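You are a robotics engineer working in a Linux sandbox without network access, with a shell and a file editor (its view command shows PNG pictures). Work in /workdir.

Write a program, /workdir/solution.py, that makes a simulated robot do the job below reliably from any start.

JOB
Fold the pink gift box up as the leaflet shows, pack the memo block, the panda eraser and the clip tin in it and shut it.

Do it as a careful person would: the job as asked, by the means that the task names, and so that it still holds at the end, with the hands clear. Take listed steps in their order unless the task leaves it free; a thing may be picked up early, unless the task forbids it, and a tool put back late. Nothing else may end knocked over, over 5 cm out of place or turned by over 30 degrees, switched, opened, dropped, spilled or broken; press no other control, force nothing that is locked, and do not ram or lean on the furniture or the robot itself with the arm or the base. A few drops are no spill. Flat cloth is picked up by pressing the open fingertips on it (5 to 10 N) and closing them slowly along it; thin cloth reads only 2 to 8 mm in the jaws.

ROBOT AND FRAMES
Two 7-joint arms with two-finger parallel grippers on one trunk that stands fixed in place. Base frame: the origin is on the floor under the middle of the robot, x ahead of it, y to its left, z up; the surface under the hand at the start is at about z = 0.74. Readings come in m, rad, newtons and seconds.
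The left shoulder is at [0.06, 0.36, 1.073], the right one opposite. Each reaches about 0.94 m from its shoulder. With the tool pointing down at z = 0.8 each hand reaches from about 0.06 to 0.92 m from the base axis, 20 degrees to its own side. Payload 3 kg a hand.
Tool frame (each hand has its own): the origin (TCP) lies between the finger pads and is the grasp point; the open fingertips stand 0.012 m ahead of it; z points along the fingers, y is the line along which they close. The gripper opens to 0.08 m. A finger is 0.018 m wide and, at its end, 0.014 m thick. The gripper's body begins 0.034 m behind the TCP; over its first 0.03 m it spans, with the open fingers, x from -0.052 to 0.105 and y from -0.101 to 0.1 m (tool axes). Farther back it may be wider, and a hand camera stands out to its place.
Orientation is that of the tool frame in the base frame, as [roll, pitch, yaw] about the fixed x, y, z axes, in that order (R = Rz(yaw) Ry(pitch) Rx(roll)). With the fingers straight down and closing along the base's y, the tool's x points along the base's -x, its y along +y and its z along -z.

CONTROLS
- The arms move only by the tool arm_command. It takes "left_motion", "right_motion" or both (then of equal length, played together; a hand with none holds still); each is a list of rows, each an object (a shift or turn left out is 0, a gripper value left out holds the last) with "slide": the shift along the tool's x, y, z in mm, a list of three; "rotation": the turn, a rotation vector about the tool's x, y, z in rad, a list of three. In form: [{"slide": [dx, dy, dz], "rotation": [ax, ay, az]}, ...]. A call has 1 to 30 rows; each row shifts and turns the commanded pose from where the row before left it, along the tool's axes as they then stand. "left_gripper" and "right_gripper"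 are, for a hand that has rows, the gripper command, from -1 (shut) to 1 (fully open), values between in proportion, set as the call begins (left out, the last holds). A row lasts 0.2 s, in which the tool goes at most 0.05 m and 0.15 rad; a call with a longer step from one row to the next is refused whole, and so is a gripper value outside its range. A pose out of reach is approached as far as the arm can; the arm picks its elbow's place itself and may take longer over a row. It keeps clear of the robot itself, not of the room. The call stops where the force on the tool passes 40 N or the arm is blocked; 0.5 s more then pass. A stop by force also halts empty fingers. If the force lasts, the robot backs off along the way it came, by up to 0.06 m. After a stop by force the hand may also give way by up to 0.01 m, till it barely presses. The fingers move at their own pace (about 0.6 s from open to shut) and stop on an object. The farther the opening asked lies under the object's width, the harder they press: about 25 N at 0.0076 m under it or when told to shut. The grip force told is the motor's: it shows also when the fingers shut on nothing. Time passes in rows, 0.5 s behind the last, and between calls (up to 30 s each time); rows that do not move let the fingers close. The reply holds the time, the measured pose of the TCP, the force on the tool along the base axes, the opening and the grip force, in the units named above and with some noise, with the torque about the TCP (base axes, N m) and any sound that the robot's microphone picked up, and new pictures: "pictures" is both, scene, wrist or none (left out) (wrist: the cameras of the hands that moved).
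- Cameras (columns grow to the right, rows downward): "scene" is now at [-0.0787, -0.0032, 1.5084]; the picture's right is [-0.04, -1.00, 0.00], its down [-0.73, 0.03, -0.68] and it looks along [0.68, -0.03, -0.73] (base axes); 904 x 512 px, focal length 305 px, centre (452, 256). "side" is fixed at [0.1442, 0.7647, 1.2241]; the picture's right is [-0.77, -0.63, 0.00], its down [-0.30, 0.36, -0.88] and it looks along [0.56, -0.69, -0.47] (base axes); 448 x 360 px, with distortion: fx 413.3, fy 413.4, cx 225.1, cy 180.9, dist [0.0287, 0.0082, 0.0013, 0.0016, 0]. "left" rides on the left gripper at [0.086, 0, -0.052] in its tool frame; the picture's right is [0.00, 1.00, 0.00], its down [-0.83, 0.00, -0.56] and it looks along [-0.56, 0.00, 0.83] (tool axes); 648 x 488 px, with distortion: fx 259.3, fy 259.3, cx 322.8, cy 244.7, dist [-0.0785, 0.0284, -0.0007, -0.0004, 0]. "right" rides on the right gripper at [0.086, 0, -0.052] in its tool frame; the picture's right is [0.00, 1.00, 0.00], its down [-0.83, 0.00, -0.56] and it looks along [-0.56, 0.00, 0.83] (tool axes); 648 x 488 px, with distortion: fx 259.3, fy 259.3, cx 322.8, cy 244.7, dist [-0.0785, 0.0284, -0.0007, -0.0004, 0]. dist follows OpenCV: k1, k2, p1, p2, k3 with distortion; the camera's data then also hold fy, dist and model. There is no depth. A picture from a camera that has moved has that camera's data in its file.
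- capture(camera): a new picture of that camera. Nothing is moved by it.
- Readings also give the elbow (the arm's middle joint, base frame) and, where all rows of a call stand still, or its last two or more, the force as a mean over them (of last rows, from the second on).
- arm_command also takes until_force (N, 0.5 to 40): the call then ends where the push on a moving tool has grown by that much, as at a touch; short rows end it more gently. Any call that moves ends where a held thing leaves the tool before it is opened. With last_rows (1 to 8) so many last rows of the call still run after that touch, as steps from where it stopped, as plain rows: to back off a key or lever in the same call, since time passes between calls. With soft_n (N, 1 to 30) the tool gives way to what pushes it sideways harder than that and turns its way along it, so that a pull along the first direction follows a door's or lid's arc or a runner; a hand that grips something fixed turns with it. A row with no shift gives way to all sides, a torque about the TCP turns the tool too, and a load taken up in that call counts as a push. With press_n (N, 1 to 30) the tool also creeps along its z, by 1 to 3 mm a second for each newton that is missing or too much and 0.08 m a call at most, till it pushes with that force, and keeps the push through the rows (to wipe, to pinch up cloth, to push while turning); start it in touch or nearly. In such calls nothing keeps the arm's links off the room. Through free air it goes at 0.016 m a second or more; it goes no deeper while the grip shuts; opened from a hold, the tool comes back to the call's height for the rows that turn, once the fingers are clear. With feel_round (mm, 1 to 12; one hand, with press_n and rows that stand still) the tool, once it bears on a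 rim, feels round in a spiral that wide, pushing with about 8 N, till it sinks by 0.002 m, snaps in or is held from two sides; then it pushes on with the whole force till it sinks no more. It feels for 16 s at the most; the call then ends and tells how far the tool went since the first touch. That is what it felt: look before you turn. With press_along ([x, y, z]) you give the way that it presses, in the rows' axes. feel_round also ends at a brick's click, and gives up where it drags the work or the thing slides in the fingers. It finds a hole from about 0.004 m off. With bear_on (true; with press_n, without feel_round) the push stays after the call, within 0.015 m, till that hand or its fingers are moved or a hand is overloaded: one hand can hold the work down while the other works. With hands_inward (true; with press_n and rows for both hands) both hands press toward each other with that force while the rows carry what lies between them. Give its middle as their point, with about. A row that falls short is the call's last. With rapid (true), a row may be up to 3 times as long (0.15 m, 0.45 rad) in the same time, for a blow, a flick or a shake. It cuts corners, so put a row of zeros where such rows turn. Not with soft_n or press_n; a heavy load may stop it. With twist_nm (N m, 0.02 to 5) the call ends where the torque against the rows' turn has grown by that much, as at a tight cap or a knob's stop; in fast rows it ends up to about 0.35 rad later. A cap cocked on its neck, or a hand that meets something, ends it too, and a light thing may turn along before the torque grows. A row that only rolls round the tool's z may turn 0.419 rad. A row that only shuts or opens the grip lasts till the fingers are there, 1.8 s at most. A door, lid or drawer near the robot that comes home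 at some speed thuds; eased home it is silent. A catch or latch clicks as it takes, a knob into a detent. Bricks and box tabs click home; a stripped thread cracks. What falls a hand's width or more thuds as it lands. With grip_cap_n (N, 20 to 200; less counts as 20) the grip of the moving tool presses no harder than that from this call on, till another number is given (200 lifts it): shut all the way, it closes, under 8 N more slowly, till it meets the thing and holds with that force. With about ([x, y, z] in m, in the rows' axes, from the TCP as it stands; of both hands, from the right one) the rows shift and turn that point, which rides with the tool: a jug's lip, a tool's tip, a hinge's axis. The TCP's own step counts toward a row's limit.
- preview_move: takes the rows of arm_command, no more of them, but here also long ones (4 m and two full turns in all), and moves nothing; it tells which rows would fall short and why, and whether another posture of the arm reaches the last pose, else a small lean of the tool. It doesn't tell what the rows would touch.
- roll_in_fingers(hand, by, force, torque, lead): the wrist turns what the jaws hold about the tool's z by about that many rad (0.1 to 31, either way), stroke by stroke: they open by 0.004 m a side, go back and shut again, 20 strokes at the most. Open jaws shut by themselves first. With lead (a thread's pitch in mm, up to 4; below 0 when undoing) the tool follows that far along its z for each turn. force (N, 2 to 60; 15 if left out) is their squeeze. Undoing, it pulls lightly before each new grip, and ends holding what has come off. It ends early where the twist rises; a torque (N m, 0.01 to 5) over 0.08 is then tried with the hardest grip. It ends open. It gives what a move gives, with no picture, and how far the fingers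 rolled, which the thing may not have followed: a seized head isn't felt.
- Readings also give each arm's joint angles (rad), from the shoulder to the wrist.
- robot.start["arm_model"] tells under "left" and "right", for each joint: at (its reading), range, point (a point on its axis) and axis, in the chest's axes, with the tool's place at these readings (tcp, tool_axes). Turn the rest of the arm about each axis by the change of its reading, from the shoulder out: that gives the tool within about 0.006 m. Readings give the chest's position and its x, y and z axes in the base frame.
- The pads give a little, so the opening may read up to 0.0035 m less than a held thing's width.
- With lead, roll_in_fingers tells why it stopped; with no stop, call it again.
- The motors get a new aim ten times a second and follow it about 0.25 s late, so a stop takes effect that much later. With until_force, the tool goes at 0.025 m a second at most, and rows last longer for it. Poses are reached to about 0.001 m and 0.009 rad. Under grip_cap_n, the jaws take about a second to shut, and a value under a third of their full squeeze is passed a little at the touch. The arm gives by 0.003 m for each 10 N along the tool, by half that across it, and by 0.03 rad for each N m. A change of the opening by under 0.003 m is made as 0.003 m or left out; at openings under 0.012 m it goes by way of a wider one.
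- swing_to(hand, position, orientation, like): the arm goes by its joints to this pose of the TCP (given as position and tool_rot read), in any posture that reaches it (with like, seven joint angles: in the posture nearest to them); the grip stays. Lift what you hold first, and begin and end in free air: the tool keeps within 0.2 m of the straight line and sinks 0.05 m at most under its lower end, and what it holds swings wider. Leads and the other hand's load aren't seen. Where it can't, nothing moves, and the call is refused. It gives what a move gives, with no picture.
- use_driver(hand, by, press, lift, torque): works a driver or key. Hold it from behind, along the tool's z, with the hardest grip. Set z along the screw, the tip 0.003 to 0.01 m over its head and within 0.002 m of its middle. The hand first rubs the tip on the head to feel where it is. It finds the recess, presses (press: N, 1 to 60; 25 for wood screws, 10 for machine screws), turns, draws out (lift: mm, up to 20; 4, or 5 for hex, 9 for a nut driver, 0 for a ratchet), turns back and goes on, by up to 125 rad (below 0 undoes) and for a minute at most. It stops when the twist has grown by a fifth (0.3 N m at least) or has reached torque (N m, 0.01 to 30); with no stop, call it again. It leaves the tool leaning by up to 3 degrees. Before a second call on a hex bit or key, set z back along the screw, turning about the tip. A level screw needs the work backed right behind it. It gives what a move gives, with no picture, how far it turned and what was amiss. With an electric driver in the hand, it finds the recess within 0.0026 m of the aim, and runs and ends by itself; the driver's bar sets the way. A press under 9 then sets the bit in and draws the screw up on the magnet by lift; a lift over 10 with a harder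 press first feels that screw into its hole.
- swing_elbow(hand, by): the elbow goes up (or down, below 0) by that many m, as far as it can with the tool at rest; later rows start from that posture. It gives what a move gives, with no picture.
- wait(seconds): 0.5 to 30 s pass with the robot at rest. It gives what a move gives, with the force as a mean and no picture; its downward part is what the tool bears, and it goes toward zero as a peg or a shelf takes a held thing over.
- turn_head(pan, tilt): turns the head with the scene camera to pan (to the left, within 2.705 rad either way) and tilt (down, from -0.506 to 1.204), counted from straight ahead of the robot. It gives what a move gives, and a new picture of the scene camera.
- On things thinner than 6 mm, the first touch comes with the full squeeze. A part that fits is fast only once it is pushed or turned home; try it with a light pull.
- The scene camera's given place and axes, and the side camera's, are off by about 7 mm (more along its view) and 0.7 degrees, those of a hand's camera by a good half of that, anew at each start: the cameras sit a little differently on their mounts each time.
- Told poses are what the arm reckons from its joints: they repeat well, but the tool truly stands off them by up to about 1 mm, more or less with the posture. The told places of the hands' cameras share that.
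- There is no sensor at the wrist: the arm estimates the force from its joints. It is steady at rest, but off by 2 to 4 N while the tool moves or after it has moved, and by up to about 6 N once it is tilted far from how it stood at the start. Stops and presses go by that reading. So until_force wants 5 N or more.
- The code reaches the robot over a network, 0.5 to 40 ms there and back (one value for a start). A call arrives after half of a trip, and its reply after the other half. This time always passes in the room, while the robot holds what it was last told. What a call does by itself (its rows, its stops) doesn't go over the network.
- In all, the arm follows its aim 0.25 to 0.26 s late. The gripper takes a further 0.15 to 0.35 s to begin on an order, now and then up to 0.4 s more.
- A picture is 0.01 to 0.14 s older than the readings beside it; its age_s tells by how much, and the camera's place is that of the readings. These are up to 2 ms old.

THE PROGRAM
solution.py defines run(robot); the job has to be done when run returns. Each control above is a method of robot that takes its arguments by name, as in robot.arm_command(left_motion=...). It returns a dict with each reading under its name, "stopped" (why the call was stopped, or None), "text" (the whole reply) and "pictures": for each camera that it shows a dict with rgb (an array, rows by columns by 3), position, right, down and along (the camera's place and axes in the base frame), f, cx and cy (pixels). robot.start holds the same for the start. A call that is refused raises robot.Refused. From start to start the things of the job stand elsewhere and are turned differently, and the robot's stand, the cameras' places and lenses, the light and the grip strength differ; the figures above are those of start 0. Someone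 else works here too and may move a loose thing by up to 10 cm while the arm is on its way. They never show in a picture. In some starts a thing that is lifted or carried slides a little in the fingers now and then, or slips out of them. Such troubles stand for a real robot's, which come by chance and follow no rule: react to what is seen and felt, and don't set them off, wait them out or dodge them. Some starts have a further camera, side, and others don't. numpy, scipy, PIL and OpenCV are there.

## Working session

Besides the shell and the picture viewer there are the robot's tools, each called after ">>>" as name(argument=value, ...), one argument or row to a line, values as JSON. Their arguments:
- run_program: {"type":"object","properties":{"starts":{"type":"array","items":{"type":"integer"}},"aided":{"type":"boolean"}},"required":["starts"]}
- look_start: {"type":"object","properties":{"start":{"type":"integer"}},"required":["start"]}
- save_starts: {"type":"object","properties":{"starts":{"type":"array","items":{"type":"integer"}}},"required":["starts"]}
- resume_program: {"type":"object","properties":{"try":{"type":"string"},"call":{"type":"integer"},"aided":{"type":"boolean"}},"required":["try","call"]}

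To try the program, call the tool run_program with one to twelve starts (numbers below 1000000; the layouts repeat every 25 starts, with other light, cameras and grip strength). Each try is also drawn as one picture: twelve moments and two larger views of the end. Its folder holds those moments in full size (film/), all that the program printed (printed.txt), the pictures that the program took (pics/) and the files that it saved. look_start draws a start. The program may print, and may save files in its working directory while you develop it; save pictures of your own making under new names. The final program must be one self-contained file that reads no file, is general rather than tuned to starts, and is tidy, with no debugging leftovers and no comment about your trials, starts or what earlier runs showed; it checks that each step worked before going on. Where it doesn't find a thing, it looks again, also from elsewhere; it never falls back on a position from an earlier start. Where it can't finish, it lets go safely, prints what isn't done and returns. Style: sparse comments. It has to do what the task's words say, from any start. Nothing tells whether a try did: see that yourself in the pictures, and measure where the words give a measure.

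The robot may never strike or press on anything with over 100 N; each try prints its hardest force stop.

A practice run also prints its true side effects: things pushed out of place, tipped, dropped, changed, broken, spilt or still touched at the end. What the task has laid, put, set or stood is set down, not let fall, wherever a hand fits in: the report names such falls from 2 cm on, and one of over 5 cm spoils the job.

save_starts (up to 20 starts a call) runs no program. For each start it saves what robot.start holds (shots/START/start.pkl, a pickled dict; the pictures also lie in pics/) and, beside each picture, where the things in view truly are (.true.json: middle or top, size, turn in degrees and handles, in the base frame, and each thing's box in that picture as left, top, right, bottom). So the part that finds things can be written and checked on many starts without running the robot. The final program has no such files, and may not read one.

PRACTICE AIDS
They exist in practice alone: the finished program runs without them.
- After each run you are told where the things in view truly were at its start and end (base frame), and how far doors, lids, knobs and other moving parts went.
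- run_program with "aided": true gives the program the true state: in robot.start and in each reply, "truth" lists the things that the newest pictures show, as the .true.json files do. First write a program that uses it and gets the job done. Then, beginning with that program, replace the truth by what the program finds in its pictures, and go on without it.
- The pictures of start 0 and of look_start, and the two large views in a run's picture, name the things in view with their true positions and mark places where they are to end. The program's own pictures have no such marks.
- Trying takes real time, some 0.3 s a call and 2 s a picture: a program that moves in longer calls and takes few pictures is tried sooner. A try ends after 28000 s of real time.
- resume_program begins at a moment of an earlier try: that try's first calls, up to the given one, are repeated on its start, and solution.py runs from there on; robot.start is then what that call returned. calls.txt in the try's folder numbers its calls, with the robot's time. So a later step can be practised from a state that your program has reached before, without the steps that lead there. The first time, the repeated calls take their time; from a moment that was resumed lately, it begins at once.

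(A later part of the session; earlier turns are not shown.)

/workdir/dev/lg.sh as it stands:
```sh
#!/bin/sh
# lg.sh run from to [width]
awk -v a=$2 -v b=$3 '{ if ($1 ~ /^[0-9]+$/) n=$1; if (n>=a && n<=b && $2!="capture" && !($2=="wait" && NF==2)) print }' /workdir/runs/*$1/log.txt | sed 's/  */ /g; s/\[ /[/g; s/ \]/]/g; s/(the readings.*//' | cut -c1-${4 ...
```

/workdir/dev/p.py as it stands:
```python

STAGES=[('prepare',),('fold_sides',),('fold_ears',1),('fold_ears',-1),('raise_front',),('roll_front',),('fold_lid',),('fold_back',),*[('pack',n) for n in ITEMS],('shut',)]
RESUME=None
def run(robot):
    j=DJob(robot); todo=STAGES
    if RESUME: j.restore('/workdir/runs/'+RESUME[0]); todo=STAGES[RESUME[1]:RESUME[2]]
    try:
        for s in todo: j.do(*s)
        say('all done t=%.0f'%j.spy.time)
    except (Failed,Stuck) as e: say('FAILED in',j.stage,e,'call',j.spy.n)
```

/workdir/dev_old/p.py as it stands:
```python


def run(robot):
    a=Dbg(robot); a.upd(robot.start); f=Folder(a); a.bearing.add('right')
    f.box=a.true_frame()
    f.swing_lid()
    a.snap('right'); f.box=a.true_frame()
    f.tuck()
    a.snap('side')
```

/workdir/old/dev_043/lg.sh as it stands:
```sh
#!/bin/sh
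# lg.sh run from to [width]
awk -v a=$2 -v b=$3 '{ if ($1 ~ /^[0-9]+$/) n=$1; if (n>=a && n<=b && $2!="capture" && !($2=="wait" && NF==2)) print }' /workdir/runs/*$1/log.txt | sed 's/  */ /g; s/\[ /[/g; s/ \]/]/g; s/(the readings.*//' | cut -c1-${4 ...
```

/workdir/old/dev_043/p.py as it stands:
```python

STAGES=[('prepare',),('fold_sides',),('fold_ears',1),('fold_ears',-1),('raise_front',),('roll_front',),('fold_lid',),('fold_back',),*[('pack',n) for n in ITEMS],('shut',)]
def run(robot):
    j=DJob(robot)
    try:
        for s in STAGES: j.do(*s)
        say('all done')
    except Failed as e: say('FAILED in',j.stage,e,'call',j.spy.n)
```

```bash
cd /workdir; dev/lg.sh 046_start20 31 38 130; echo; dev/lg.sh 046_start4 316 321 130;dev/lg.sh 046_start4 334 339 130; echo;  dev/lg.sh 046_start2 258 263 150; grep -h "^FIT" runs/046_start4/log.txt | head -14 | sed 's/doubt [^]]*]//; s/  */ /g' | cut -c1-120
```

```text
31 r [10.7 -65.3 22.2] F [-1 1 0] w80 |o2 [0 1 1] 0 
32 r [11. -65.3 17.2] e[1. 0.7 8.5] F [-2 1 1] w80 |o2 [0 1 2] 0 TOUCH
33 r [11.2 -65.1 16.7] F [-8 -5 23] w80 |o3 [0 2 1] 0 
34 l [-0.6 69.9 199.3] F [2 1 1] w80 |o25 [0 2 1] 0 
FIT v10 left good 141 0.73 at [603.1 233.6] 2.7 doubt [0.2 0.2 0.1] err [-0.2 -1.] -0.2 
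HARD at call 37
37 l [161.3 55.9 22.1] e[0.3 0.9 4.4] F [1 2 2] w10 |o2 [0 1 1] 0 stopped in row 10 (left hand): the force on the tool passed its 
RETREAT Stuck('stopped in row 10 (left hand): the force on the tool passed its limit at 40 N (the call 37
38 l [161.5 55.7 150.4] F [0 2 0] w0 |o2 [0 1 1] 0 

316 l [121.7 253.9 41.7] F [2 2 3] w0/21N |o27 [3 0 2] 1 rlw=88 
317 l [-146.3 253.3 18.9] F [-1 3 0] w0/21N |o27 [3 0 2] 1 
318 l [-146.4 252.7 13.9] e[-0.9 -0.8 4.9] F [-1 2 -1] w0/21N |o26 [3 0 2] 1 TOUCH
319 l [-145.3 254.2 14.2] F [0 4 -1] w0/21N |o26 [3 0 2] 1 
320 l [-142.1 254.3 14.5] e[-15.6 0.8 0.1] F [-2 1 0] w0/20N |o26 [3 0 2] 1 TOUCH
HARD at call 321
321 l [-141.7 253.5 15.2] e[-4.6 0. 1.2] F [-2 3 2] w0 |o2 [3 0 2] 1 stopped in row 6 (left hand): the force on the tool passed it
RETREAT Stuck('stopped in row 6 (left hand): the force on the tool passed its limit at 40 N (the r call 321
334 r [0.6 166.7 16.5] F [-6 -7 27] w30 |o3 [1 1 2] -1 
335 l [-1. 280.3 198.3] e[-1. 0.3 -1.7] F [1 2 0] w80 |o29 [1 1 2] -1 
FIT v33 left good 104 0.74 at [564.6 83.7] 0.5 doubt [0.7 0.2 0.2] err [-0.8 0.5] -0.0 
338 l [-147.1 253.1 17.7] e[-1.6 -0.4 -1.3] F [0 3 0] w0/23N |o28 [0 -1 2] -0 
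HARD at call 339
339 l [-146.6 252.8 13.8] e[-1.1 -0.7 4.8] F [1 3 0] w10 |o2 [1 -1 2] -0 stopped in row 5 (left hand): the force on the tool passe
RETREAT Stuck('stopped in row 5 (left hand): the force on the tool passed its limit at 40 N (the r call 339

258 l [-125.3 254.1 38.5] e[-3.5 0.7 -0.5] F [-7 3 4] w0/19N |o25 [5 0 2] 0 llw=45 
260 l [-146.1 253. 34.3] F [1 0 2] w0/20N |o26 [5 0 2] 0 llw=20 
261 l [-144.5 253.3 15.8] F [1 2 1] w0/20N |o26 [5 0 2] 0 
262 l [-105.4 253. 43.5] F [-3 -1 2] w0/20N |o26 [5 0 2] 0 llw=79 
HARD at call 263
263 l [-80.9 253.2 40.5] e[-8.8 -0.2 11.9] F [1 1 4] w0/20N |o4 [4 -3 2] -1 llw=119 the left forearm leant on something, up to 27 N stopped in row 8 (
RETREAT Stuck('stopped in row 8 (right hand): the force on the tool passed its limit at 40 N (the call 263
FIT v9 left good 159 0.82 at [548.6 137.2] -31.3 err [-0.3 -1.1] -0.3 
FIT v10 left good 147 0.80 at [577.1 214.8] -21.8 err [-0.4 -1.7] -0.3 
FIT v11 left good 148 0.80 at [580.9 210.4] -18.6 err [-0.8 -1.1] -0.2 
FIT v12 left good 153 0.82 at [583.1 201.7] -15.6 err [-0.3 -1.2] -0.3 
FIT v13 left good 157 0.83 at [584.3 197.2] -13.8 err [-0.3 -1.2] -0.3 
FIT v14 left good 157 0.84 at [585.6 192. ] -11.7 err [-0.2 -1.2] -0.3 
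FIT v15 left good 143 0.74 at [586.4 192.8] -11.7 err [-0.3 -1.3] -0.3 
FIT v16 left good 166 0.84 at [590.8 194.6] -12.3 err [-0.6 -0.9] -0.0 far=-1(0.0) near=6(6.8)
FIT v17 left good 168 0.84 at [591. 194.4] -12.3 err [-0.4 -1.1] 0.0 far=-0(0.0) near=7(6.8)
FIT v18 left good 139 0.71 at [591.6 194.9] -12.2 err [-0.3 -1.2] -0.3 
FIT v19 left good 151 0.80 at [593.4 196.7] -12.6 err [-0.9 -1. ] -0.3 far=12(10.5) near=17(22.0)
FIT v20 left good 171 0.81 at [593. 197.4] -11.9 err [-0.2 -1.2] -0.2 far=86(86.3) near=86(86.2)
FIT v21 left good 172 0.82 at [559.4 179.6] 0.1 err [-0. -1.4] -0.0 
FIT v22 left good 173 0.82 at [560.1 180.6] 0.2 err [-0.2 -1. ] -0.1 
```

```bash
cd /workdir; ls; ls dev; wc -l dev/*.py; cat dev/r.sh; cat dev/build.sh 2>/dev/null || cat build.sh
```

```text
__pycache__
build.sh
dev
dev_old
old
pics
runs
shots
solution.py
start0
base0.py
base1.py
core.py
dbg.py
ev.py
fold.py
job0.py
job1.py
kin.py
lg.sh
lib.py
m.py
maps.py
p.py
p_full.py
p_main.py
pack.py
r.sh
see.py
shape.py
t1.py
t10.py
t2.py
t3.py
t4.py
t5.py
t6.py
t7.py
t8.py
t9.py
v.py
   25 dev/base0.py
   65 dev/base1.py
  172 dev/core.py
   76 dev/dbg.py
   13 dev/ev.py
  189 dev/fold.py
  227 dev/job0.py
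  168 dev/job1.py
   48 dev/kin.py
   20 dev/lib.py
   15 dev/m.py
   21 dev/maps.py
   10 dev/p.py
   44 dev/p_full.py
   10 dev/p_main.py
  140 dev/pack.py
  263 dev/see.py
   91 dev/shape.py
   17 dev/t1.py
   16 dev/t10.py
   17 dev/t2.py
   12 dev/t3.py
   18 dev/t4.py
   13 dev/t5.py
   14 dev/t6.py
    3 dev/t7.py
   19 dev/t8.py
    7 dev/t9.py
    8 dev/v.py
 1741 total
#!/bin/sh
# r.sh [state from to]
cd /workdir
if [ -n "$1" ]; then sed -i "s#^RESUME=.*#RESUME=('$1',$2,$3)#" dev/p.py; else sed -i "s#^RESUME=.*#RESUME=None#" dev/p.py; fi
sh build.sh
cd /workdir; cat dev/core.py dev/shape.py dev/see.py dev/job0.py dev/fold.py dev/pack.py dev/job1.py dev/dbg.py dev/p.py > solution.py; python3 -m py_compile solution.py
```

```bash
cd /workdir; cat dev/core.py dev/shape.py
```

```text
import contextlib
import copy
import re
from collections import namedtuple

import numpy as np
import cv2
from scipy.ndimage import map_coordinates
from scipy.spatial.transform import Rotation

HANDS = ("left", "right")
UP = np.array([0.0, 0.0, 1.0])
TIP = 11.7                      # fingertips ahead of the TCP; all lengths are in mm
FINGER = (8.7, 13.5)            # a fingertip's half width and its thickness
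CARD = 3.0


def vec(*parts):
    return np.array(parts, float)


def turn(axis, degrees):
    return Rotation.from_rotvec(np.radians(degrees) * np.asarray(axis, float)).as_matrix()


def rx(degrees):
    return turn((1, 0, 0), degrees)


def ry(degrees):
    return turn((0, 1, 0), degrees)


def rz(degrees):
    return turn((0, 0, 1), degrees)


def sind(degrees):
    return np.sin(np.radians(degrees))


def cosd(degrees):
    return np.cos(np.radians(degrees))


ALONG = np.diag([-1.0, 1.0, -1.0])      # fingers down, closing along y
ACROSS = {"left": rz(-90) @ ALONG, "right": rz(90) @ ALONG}     # closing along x, camera outward


class Failed(Exception):
    """The job can't go on."""


class Stuck(Exception):
    """A move ran into something or fell short."""


class Frame:
    """A place on the table and a heading."""

    def __init__(self, x, y, z, yaw):
        self.origin, self.yaw, self.axes = vec(x, y, z), yaw, rz(yaw)

    def out(self, point):
        return self.origin + self.axes @ np.asarray(point, float)

    def into(self, point):
        return self.axes.T @ (np.asarray(point, float) - self.origin)

    def distance(self, other):
        """About how far a point of the box lies from its place in the other frame."""
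        return np.linalg.norm(self.origin - other.origin) + 2 * abs(self.yaw - other.yaw)


WORLD = Frame(0, 0, 0, 0)


class Arms:
    """Moves the hands through poses given in a frame."""

    def __init__(self, robot):
        self.robot = robot
        self.reply = robot.start
        self.aim = {hand: self.pose(hand) for hand in HANDS}
        self.bearing, self.sounds = set(), []

    def pose(self, hand):
        rot = Rotation.from_euler("xyz", self.reply[hand + "_tool_rot"]).as_matrix()
        return 1000 * vec(*self.reply[hand + "_position"]), rot

    def force(self, hand):
        return vec(*self.reply[hand + "_force"])

    def opening(self, hand):
        return 1000 * self.reply[hand + "_gripper_width"]

    def note(self, reply):
        self.reply = reply
        self.sounds += re.findall(r"heard: (.*)", reply["text"])
        return reply

    def call(self, hand, rows, opening=None, **options):
        if opening is not None:
            options[hand + "_gripper"] = float(np.clip(opening / 40 - 1, -1, 1))
        reply = self.note(self.robot.arm_command(**{hand + "_motion": rows}, **options))
        if re.search("passed its limit|was blocked|leant on", reply["text"]):
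            self.settle(hand)
            raise Stuck(reply["stopped"] or "an arm met something")
        return reply

    def wait(self, seconds):
        self.note(self.robot.wait(seconds=seconds))

    def path(self, hand, frame, poses, step):
        """Cuts the way through the poses into pieces that fit in a row each."""
        start, rot = self.aim[hand]
        path = []
        for point, axes in poses:
            end, goal = frame.out(point), frame.axes @ axes
            twist = Rotation.from_matrix(rot.T @ goal).as_rotvec()
            count = int(np.ceil(max(1, np.linalg.norm(end - start) / step, np.linalg.norm(twist) / 0.12)))
            path += [(start + (end - start) * s, rot @ Rotation.from_rotvec(twist * s).as_matrix())
                     for s in np.linspace(0, 1, count + 1)[1:]]
            start, rot = end, goal
        return path

    def rows(self, hand, path):
        rows = []
        for end, goal in path:
            start, rot = self.aim[hand]
            rows.append({"slide": (rot.T @ (end - start)).tolist(),
                         "rotation": Rotation.from_matrix(rot.T @ goal).as_rotvec().tolist()})
            self.aim[hand] = end, goal
        return rows

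    def move(self, hand, frame, poses, step=35, carrying=False, slack=5, **options):
        """Returns False if a touch that was asked for, or the loss of a load, ended the move."""
        self.let_up(hand)
        path = self.path(hand, frame, poses, step)
        while path:
            reply = self.call(hand, self.rows(hand, path[:30]), **options)
            why, done = reply["stopped"] or "", 30
            short = [1000 * float(metres) for metres in re.findall(r"short by ([\d.]+) m", reply["text"])]
            touched = "as much as was asked" in reply["text"]
            if why or short or touched:
                self.settle(hand)
            if "held thing" in why and not carrying:        # card that springs off the fingers
                done = min(int(re.search(r"in row (\d+)", reply["text"]).group(1)), len(path) - 1)
            elif why or touched:
                return False
            elif max(short, default=0) > slack:
                raise Stuck("a pose is out of reach")
            path = self.path(hand, WORLD, path[done:], 49)
        return True

    def settle(self, hand):
        self.aim[hand] = self.pose(hand)

    def grip(self, hand, opening):
        self.call(hand, [{}] * 4, opening)

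    def bear_on(self, hand, newtons):
        self.bearing.add(hand)
        self.call(hand, [{}] * 8, press_n=newtons, bear_on=True, press_along=(self.aim[hand][1].T @ -UP).tolist())
        self.settle(hand)

    def let_up(self, hand):
        """Ends a lasting press. Its depth is part of the robot's aim, so the aim is taken anew."""
        if hand in self.bearing:
            self.bearing.discard(hand)
            self.call(hand, [{"slide": (self.aim[hand][1].T @ UP * 25).tolist()}, {}])
            self.settle(hand)


# The blank, in the box's frame: u away from the robot, v toward the lid, origin under the base's middle.
SIDE, END, WALL = 91.5, 81.6, 49.0      # the base's half sizes and the walls' height
EAR, ROLL, FRONT = 78.2, 6.8, 102.0     # the ears' creases; the wall top; front wall to inner wall's edge
LID, FLAP, WING, LID_SIDE, TAB = 153.0, 40.4, 38.0, 87.0, 3.2
TABLE, TRAY, TRAY_FLOOR = 740.0, (270, 120), 744.0
U, V = vec(1, 0, 0), vec(0, 1, 0)
SIDES = {1: "far", -1: "near"}
ENDS = {1: "back", -1: "front"}


def both_halves(*half):
    return list(half) + [(-u, v) for u, v in reversed(half)]


def panels():
    """Each panel's parent, a point of its crease, the way out from the crease, and its outline."""
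    rim, top = END + WALL, END + WALL + LID
    found = {
        "base": (None, None, None, both_halves((SIDE, -END), (SIDE, END))),
        "front": ("base", -END * V, -V, both_halves((SIDE, -rim), (SIDE, -END))),
        "top": ("front", -rim * V, -V, both_halves((87, -rim - ROLL), (87, -rim))),
        "inner": ("top", -(rim + ROLL) * V, -V, both_halves((87, -END - FRONT), (87, -rim - ROLL))),
        "back": ("base", END * V, V, both_halves((SIDE, END), (SIDE, rim))),
        "lid": ("back", rim * V, V, both_halves((LID_SIDE, rim), (LID_SIDE, top))),
        "flap": ("lid", top * V, V, both_halves((81.5, top), (69.5, top + FLAP))),
    }
    for s, side in SIDES.items():
        found[side] = ("base", s * SIDE * U, s * U,
                       [(s * u, v) for u, v in ((SIDE, -EAR), (SIDE + WALL, -EAR), (SIDE + WALL, EAR), (SIDE, EAR))])
        found[side + " wing"] = ("lid", s * LID_SIDE * U, s * U, [(s * u, v) for u, v in (
            (87, 137), (100, 143), (112, 154.5), (122, 169.5), (127, 184), (127, 263), (87, 277.5))])
        for e, end in ENDS.items():
            found[f"{side} {end} ear"] = (side, e * EAR * V, e * V, [(s * u, e * v) for u, v in (
                (94, EAR), (139.5, EAR), (137, 124), (126, 136), (94, 136))])
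    return found


PANELS = panels()
SLOTS = [[(s * 31.5, -75.5), (s * 69, -75.5), (s * 69, -71), (s * 31.5, -71)] for s in SIDES]


def folded(angles):
    """Each panel's rotation and shift in the box's frame."""
    places = {"base": (np.eye(3), np.zeros(3))}
    for name, (parent, point, out, _) in PANELS.items():
        if parent:
            pivot = point + UP * CARD / 2
            sine, cosine = sind(angles.get(name, 0)), cosd(angles.get(name, 0))
            rot = np.eye(3) + np.outer((cosine - 1) * out + sine * UP, out) + np.outer((cosine - 1) * UP - sine * out, UP)
            places[name] = places[parent][0] @ rot, places[parent][0] @ (pivot - rot @ pivot) + places[parent][1]
    return places


def within(outline, points):
    corners = vec(*outline)
    ways, offsets = np.roll(corners, -1, 0) - corners, points[:, None, :2] - corners
    sides = ways[:, 0] * offsets[..., 1] - ways[:, 1] * offsets[..., 0]
    return (sides >= 0).all(1) | (sides <= 0).all(1)


def edge_points(spacing=5.0):
    """Points along the edges of the panels and slots: panel, place, way along, way out, and whether it is a cut."""
    found = []
    loops = [(name, panel[3], 1) for name, panel in PANELS.items()] + [("base", slot, -1) for slot in SLOTS]
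    for name, outline, sense in loops:
        corners = np.c_[vec(*outline), np.zeros(len(outline))]
        for start, end in zip(corners, np.roll(corners, -1, 0)):
            length = np.linalg.norm(end - start)
            way = (end - start) / length
            out = np.cross(way, UP) * np.sign(np.cross(way, UP) @ (start - corners.mean(0))) * sense
            for s in np.arange(length % spacing / 2 + spacing / 2, length - 2, spacing):
                point = start + way * s
                if name == "inner" and out[1] < -0.9 and 33 < abs(point[0]) < 68:
                    point = point + TAB * out
                cut = sense < 0 or not any(within(panel[3], (point + 4 * out)[None]) for panel in PANELS.values())
                found.append((name, point, way, out, cut))
    return map(np.array, zip(*found))


EDGE_NAMES, EDGE_POINTS, EDGE_WAYS, EDGE_OUTS, EDGE_CUTS = edge_points()


def placed(box, places, names, points):
    """Points of the flat blank, folded and put in the room."""
    out = np.empty_like(points)
    for name, (rot, shift) in places.items():
        own = names == name
        out[own] = points[own] @ rot.T + shift
    return box.origin + out @ box.axes.T
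```

```bash
cd /workdir; cat dev/see.py
```

```text
def sample(image, pixels):
    flat = pixels.reshape(-1, 2)
    return map_coordinates(image, [flat[:, 1], flat[:, 0]], order=1, mode="nearest").reshape(pixels.shape[:-1])


PINK = np.float32([1, -1.7, 0.7])       # weights of the log colours; blind to warm or cool light


class View:
    """A picture with its camera. A mount is the camera's error: a shift (mm) and a turn (degrees) in its axes."""

    def __init__(self, camera, picture, mount):
        self.camera, self.picture, self.mount = camera, picture, mount
        rgb = cv2.GaussianBlur(picture["rgb"].astype(np.float32), (0, 0), 0.7) + 4
        self.size = vec(*rgb.shape[1::-1])
        if camera in HANDS:
            self.size[1] = picture["cy"] + 0.32 * picture["f"]      # the fingers begin here
        pinkness = np.log(rgb) @ PINK
        cloth = (rgb[..., 1] >= np.percentile(rgb[..., 1], 60)) & (rgb.max(2) < 254)
        cloth &= pinkness <= np.percentile(pinkness[cloth], 30) + 0.12
        rgb /= np.median(rgb[cloth], axis=0)
        red, green, blue = np.moveaxis(rgb, 2, 0)
        self.warm, self.cool, self.light = np.log(red / green), np.log(blue / green), np.log(green)
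        self.redness, self.pinkness = red - green, np.log(rgb) @ PINK - 0.17

    def moved(self, mounts):
        other = copy.copy(self)
        other.mount = mounts.get(self.camera, self.mount)
        return other

    def pose(self, mount=None):
        mount = self.mount if mount is None else mount
        axes = np.array([self.picture[key] for key in ("right", "down", "along")], float).T
        return 1000 * vec(*self.picture["position"]) + axes @ mount[:3], axes @ turn(mount[3:], 1)

    def project(self, points, mount=None):
        position, axes = self.pose(mount)
        local = (points - position) @ axes
        x, y = np.clip(local[..., :2] / np.maximum(local[..., 2:], 1e-6), -3, 3).T
        k1, k2, p1, p2, k3 = self.picture.get("dist", np.zeros(5))
        r2 = x * x + y * y
        radial = 1 + r2 * (k1 + r2 * (k2 + r2 * k3))
        x, y = (x * radial + 2 * p1 * x * y + p2 * (r2 + 2 * x * x), y * radial + p1 * (r2 + 2 * y * y) + 2 * p2 * x * y)
        f = self.picture["f"]
        return np.array([f * x + self.picture["cx"] - 0.5, self.picture.get("fy", f) * y + self.picture["cy"] - 0.5]).T

    def inside(self, pixels, margin=0):
        return ((pixels >= margin) & (pixels <= self.size - 1 - margin)).all(-1)

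    def plan(self, image, xs, ys, z):
        """The image laid out on a level plane (rows along x), and where the camera sees that plane."""
        grid = np.stack([*np.meshgrid(xs, ys, indexing="ij"), np.full((len(xs), len(ys)), z)], -1)
        pixels = self.project(grid).astype(np.float32)
        flat = cv2.remap(image.astype(np.float32), pixels[..., 0], pixels[..., 1], cv2.INTER_LINEAR)
        return flat, self.inside(pixels)

    def shadow(self, points, z):
        """Where the camera's rays through the points meet a level plane."""
        position = self.pose()[0]
        return position + (points - position) * (z - position[2]) / (points[:, 2:] - position[2])

    def outline(self, box, angles, reach, among=True):
        """Pairs the model's edges that show with the nearest step from pink to not pink."""
        places = folded(angles)
        eyes = {name: rot.T @ (box.into(self.pose()[0]) - shift) for name, (rot, shift) in places.items()}
        eye = np.array([eyes[name] for name in EDGE_NAMES])
        points = EDGE_POINTS + CARD * UP * (eye[:, 2:] > 0)
        ray = (eye - points) / np.linalg.norm(eye - points, axis=1, keepdims=True)

        def seen(points):
            return self.project(placed(box, places, EDGE_NAMES, points))

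        def met(points, beyond):
            """Whether the ray through each point meets another panel, up to so many times the point's distance."""
            spots, meets = placed(Frame(0, 0, 0, 0), places, EDGE_NAMES, points), np.zeros(len(points), bool)
            for name, (rot, shift) in places.items():
                way = (spots - shift) @ rot - eyes[name]
                part = (CARD / 2 - eyes[name][2]) / (way[:, 2] + 1e-9)
                meets |= (part > 0) & (part < beyond) & (EDGE_NAMES != name) & within(
                    PANELS[name][3], eyes[name] + way * part[:, None])
            return meets

        pixels = seen(points)
        normal = (seen(points + EDGE_WAYS) - pixels) @ vec((0, 1), (-1, 0))
        normal /= np.linalg.norm(normal, axis=1, keepdims=True) + 1e-9
        normal *= np.sign(np.sum(normal * (pixels - seen(points - 5 * EDGE_OUTS)), 1, keepdims=True))
        wide = np.sum(normal * (pixels - seen(points - 25 * EDGE_OUTS)), 1) > 4
        free = ~met(points + 2.5 * EDGE_OUTS, 9) & ~met(points + 7 * EDGE_OUTS, 9) & (EDGE_CUTS | (EDGE_NAMES != "base"))
        cut = EDGE_CUTS & (np.sum(ray * EDGE_OUTS, 1) > 0.55)
        keep = np.flatnonzero(among & (free | cut) & wide & ~met(points - 3 * EDGE_OUTS, 0.99) & self.inside(pixels, 6))
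        steps = np.arange(-reach - 3, reach + 3.1, 0.5)
        lines = pixels[keep, None] + normal[keep, None] * steps[:, None]
        redness, pink = sample(self.redness, lines), sample(self.pinkness, lines)
        fall = redness[:, 4:-8] - redness[:, 8:-4]
        fall = fall * (pink[:, :-12] > 0) * (np.minimum(pink[:, 12:], pink[:, 9:-3]) < 0.03)
        best = np.argmax(fall * (1 - 0.4 * np.abs(steps[6:-6]) / reach), 1)
        near = np.abs(np.arange(fall.shape[1]) - best[:, None]) <= 3
        weight = np.maximum(fall - 0.5 * fall[np.arange(len(best)), best][:, None], 0) * near
        offset = (weight * steps[6:-6]).sum(1) / (weight.sum(1) + 1e-9)
        found = fall.max(1, initial=0) > 0.035
        use = keep[found]
        return EDGE_NAMES[use], points[use], normal[use], pixels[use] + normal[use] * offset[found, None], len(keep)


class Fit:
    """The box's place, and the angles and mounts left free, that lay its outline on the pictures."""

    def __init__(self, views, box, angles, loose=None, calibrate=(), reaches=(14, 8, 4, 3)):
        loose = loose or {}
        mounts = {view.camera: view.mount for view in views if view.camera in calibrate}
        start = np.r_[box.origin[:2], box.yaw, [angles.get(name, 0) for name in loose], *mounts.values()]
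        spread = np.r_[60, 60, 20, list(loose.values()), [4, 4, 4, 0.4, 0.4, 0.4] * len(mounts)]

        def unpack(x):
            own = x[3 + len(loose):].reshape(-1, 6)
            return Frame(x[0], x[1], TABLE, x[2]), {**angles, **dict(zip(loose, x[3:]))}, dict(zip(mounts, own))

        def misses(x):
            frame, bends, own = unpack(x)
            places = folded(bends)
            return np.concatenate([
                np.sum(normal * (view.project(placed(frame, places, names, points), own.get(view.camera)) - goal), 1)
                for view, (names, points, normal, goal, _) in zip(views, pairs)])

        x = start.copy()
        for reach in reaches:
            self.box, self.angles, self.mounts = unpack(x)
            pairs = [view.moved(self.mounts).outline(self.box, self.angles, reach) for view in views]
            miss = misses(x)
            slopes = np.array([(misses(x + 0.05 * e) - miss) / 0.05 for e in np.eye(len(x))]).T
            change = np.zeros(len(x))
            for scale in (reach / 2, reach / 3, reach / 4, reach / 5):
                weight = 1 / (1 + ((miss + slopes @ change) / scale) ** 2) ** 2
                stiffness = slopes.T * weight @ slopes + np.diag(spread ** -2.0)
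                change = np.linalg.solve(stiffness, (start - x) / spread ** 2 - slopes.T * weight @ miss)
            x += change
        self.box, self.angles, self.mounts = unpack(x)
        self.pairs, self.miss = pairs, misses(x)
        self.doubt = np.sqrt(np.diag(np.linalg.inv(stiffness)))
        self.matched = np.sum(np.abs(self.miss) < 1.5)
        self.share = self.matched / max(1, sum(pair[4] for pair in pairs))
        self.good = self.matched >= 30 and self.share >= 0.45 and self.doubt[:2].max() < 4


def family(name):
    return [name] + [kin for child, panel in PANELS.items() if panel[0] == name for kin in family(child)]


def measure(view, box, angles, ranges):
    """Fits the box to a view, trying each of the named panels over its whole range."""
    def support(name, angle):
        trial = {**angles, name: angle}
        names, points, normal, goal, count = view.outline(box, trial, 2, np.isin(EDGE_NAMES, family(name)))
        return len(names) - 0.4 * count - 0.03 * abs(angle - angles.get(name, 0))

    loose = {name: 5 for name, panel in PANELS.items() if name in angles or name in ranges or panel[0] in angles}
    fit = Fit([view], box, angles, loose)
    box, angles = fit.box, dict(fit.angles)
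    for name, (low, high) in ranges.items():
        angles[name] = max([angles[name], *range(low, high + 1, 3)], key=lambda angle: support(name, angle))
    return Fit([view], box, angles, loose, reaches=(6, 4, 3))


def match(views, evidence, shape, around, span, cell, yaws, z, ring=20):
    """Slides and turns a shape over a level plane. Returns how well it covers the evidence (at most 1), and where.

    evidence(view) is an image from -1 to 1; shape(yaw) gives convex outlines about the origin."""
    half = int((max(np.abs(part).max() for part in shape(0)) * 1.45 + ring) / cell)
    xs, ys = (middle + cell * np.arange(-half - span // cell, half + span // cell + 1) for middle in around[:2])
    plan = np.zeros((len(xs), len(ys)), np.float32)
    for view in reversed(views):
        flat, seen = view.plan(evidence(view), xs, ys, z)
        plan[seen] = flat[seen]
    disc = cv2.getStructuringElement(cv2.MORPH_ELLIPSE, (2 * int(ring / cell) + 1,) * 2)
    best = (-1, None)
    for yaw in yaws:
        mask = np.zeros((2 * half + 1,) * 2, np.uint8)
        for part in shape(yaw):
            cv2.fillConvexPoly(mask, cv2.convexHull(np.round(8 * (part[:, 1::-1] / cell + half)).astype(np.int32)), 1, shift=3)
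        border = cv2.dilate(mask, disc) - mask
        pattern = (mask / mask.sum() - border / border.sum()) / 2
        _, score, _, (j, i) = cv2.minMaxLoc(cv2.matchTemplate(plan, pattern.astype(np.float32), cv2.TM_CCORR))
        if score > best[0]:
            best = score, Frame(xs[i + half], ys[j + half], TABLE, yaw)
    return best


def soft(image, width=0.08):
    return np.clip(image / width, -1, 1)


def block(length, width, height=0):
    return np.array([(x * length / 2, y * width / 2, z * height / 2) for x in (-1, 1) for y in (-1, 1) for z in (-1, 1)])


def search_box(views, near, angles, span, swing):
    def shape(yaw):
        parts = [(np.c_[vec(*PANELS[name][3]), np.full(len(PANELS[name][3]), CARD)] @ rot.T + shift) @ rz(yaw).T
                 for name, (rot, shift) in folded(angles).items()]
        return [views[0].shadow(near.origin + part, TABLE + CARD) - near.origin for part in parts]

    return match(views, lambda view: soft(view.pinkness), shape, near.origin, span, 5,
                 near.yaw + np.arange(-swing, swing + 1, 3), TABLE + CARD)


def search_tray(views, around, span):
    return match(views, lambda view: soft(np.minimum(view.cool - view.warm - 0.2, -view.light - 0.2)),
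                 lambda yaw: [block(*TRAY) @ rz(yaw).T], around, span, 4, range(-90, 90, 3), TABLE + 9)


def search_edge(view, box):
    """The x of the table's front edge, where the bright cloth ends, or None."""
    xs, ys = np.arange(250, box.origin[0] + 20, 2.0), box.origin[1] + np.arange(-450, 400, 4.0)
    (light, seen), pinkness = view.plan(view.light, xs, ys, TABLE), view.plan(view.pinkness, xs, ys, TABLE)[0]
    bare = seen & (pinkness < 0)
    votes = (bare[6:] & bare[:-6] & (light[6:] > -0.4) & (light[6:] - light[:-6] > 0.15)).sum(1)
    if votes.max(initial=0) < 20:
        return None
    last = np.flatnonzero(votes >= 0.7 * votes.max())[-1]
    return xs[last + 1]


def yellow(view):
    return np.minimum(-view.cool - 0.28, 0.25 - np.abs(view.warm))


def teal(view):
    return -view.warm - np.abs(view.cool) - 0.17


def white(view):
    """White that is brighter than its surroundings, as a thing on the cloth is within its own shadow."""
    around = cv2.GaussianBlur(view.light, (0, 0), 3000 / (view.pose()[0][2] - TABLE))
    return np.minimum(np.minimum(view.light - around - 0.02, view.light + 0.9), 0.24 - np.hypot(view.warm, view.cool))


# The corners of what shows in its colour, the turn that leaves it the same, the score that counts as found,
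# and its place and turn in the box.
Item = namedtuple("Item", "corners period colour enough place")
DISC = np.array([(24.5 * cosd(a), 24.5 * sind(a), z) for a in range(0, 360, 15) for z in (-9, 9)])
ITEMS = {
    "memo block": Item(block(50, 50, 18), 90, yellow, 0.6, (36, 16, 0)),
    "clip tin": Item(DISC, 1, teal, 0.5, (-36, 16, 0)),
    "panda eraser": Item(block(50, 28) + 8 * UP, 180, white, 0.6, (0, -35, 90)),
}


def search_item(view, item, around, span, floor):
    """How well the item's best place fits, and that place."""
    gaps = 9 if view.pose()[0][2] < TABLE + 200 else 5
    image = cv2.morphologyEx(soft(item.colour(view)), cv2.MORPH_CLOSE, np.ones((gaps, gaps), np.uint8))
    z, found = floor + 9, Frame(around[0], around[1], TABLE, 0)

    def shape(yaw):
        middle = vec(*found.origin[:2], z)
        return [view.shadow(middle + item.corners @ rz(yaw).T, z) - middle]

    for reach, cell, step in ((span, 2.5, 10), (10, 1, 5), (4, 0.5, 1)):
        yaws = np.arange(0, item.period, step) if step > 1 else found.yaw + np.arange(-4, 5)
        score, found = match([view], lambda _: image, shape, found.origin, reach, cell, yaws, z, ring=7)
    return score, found
```

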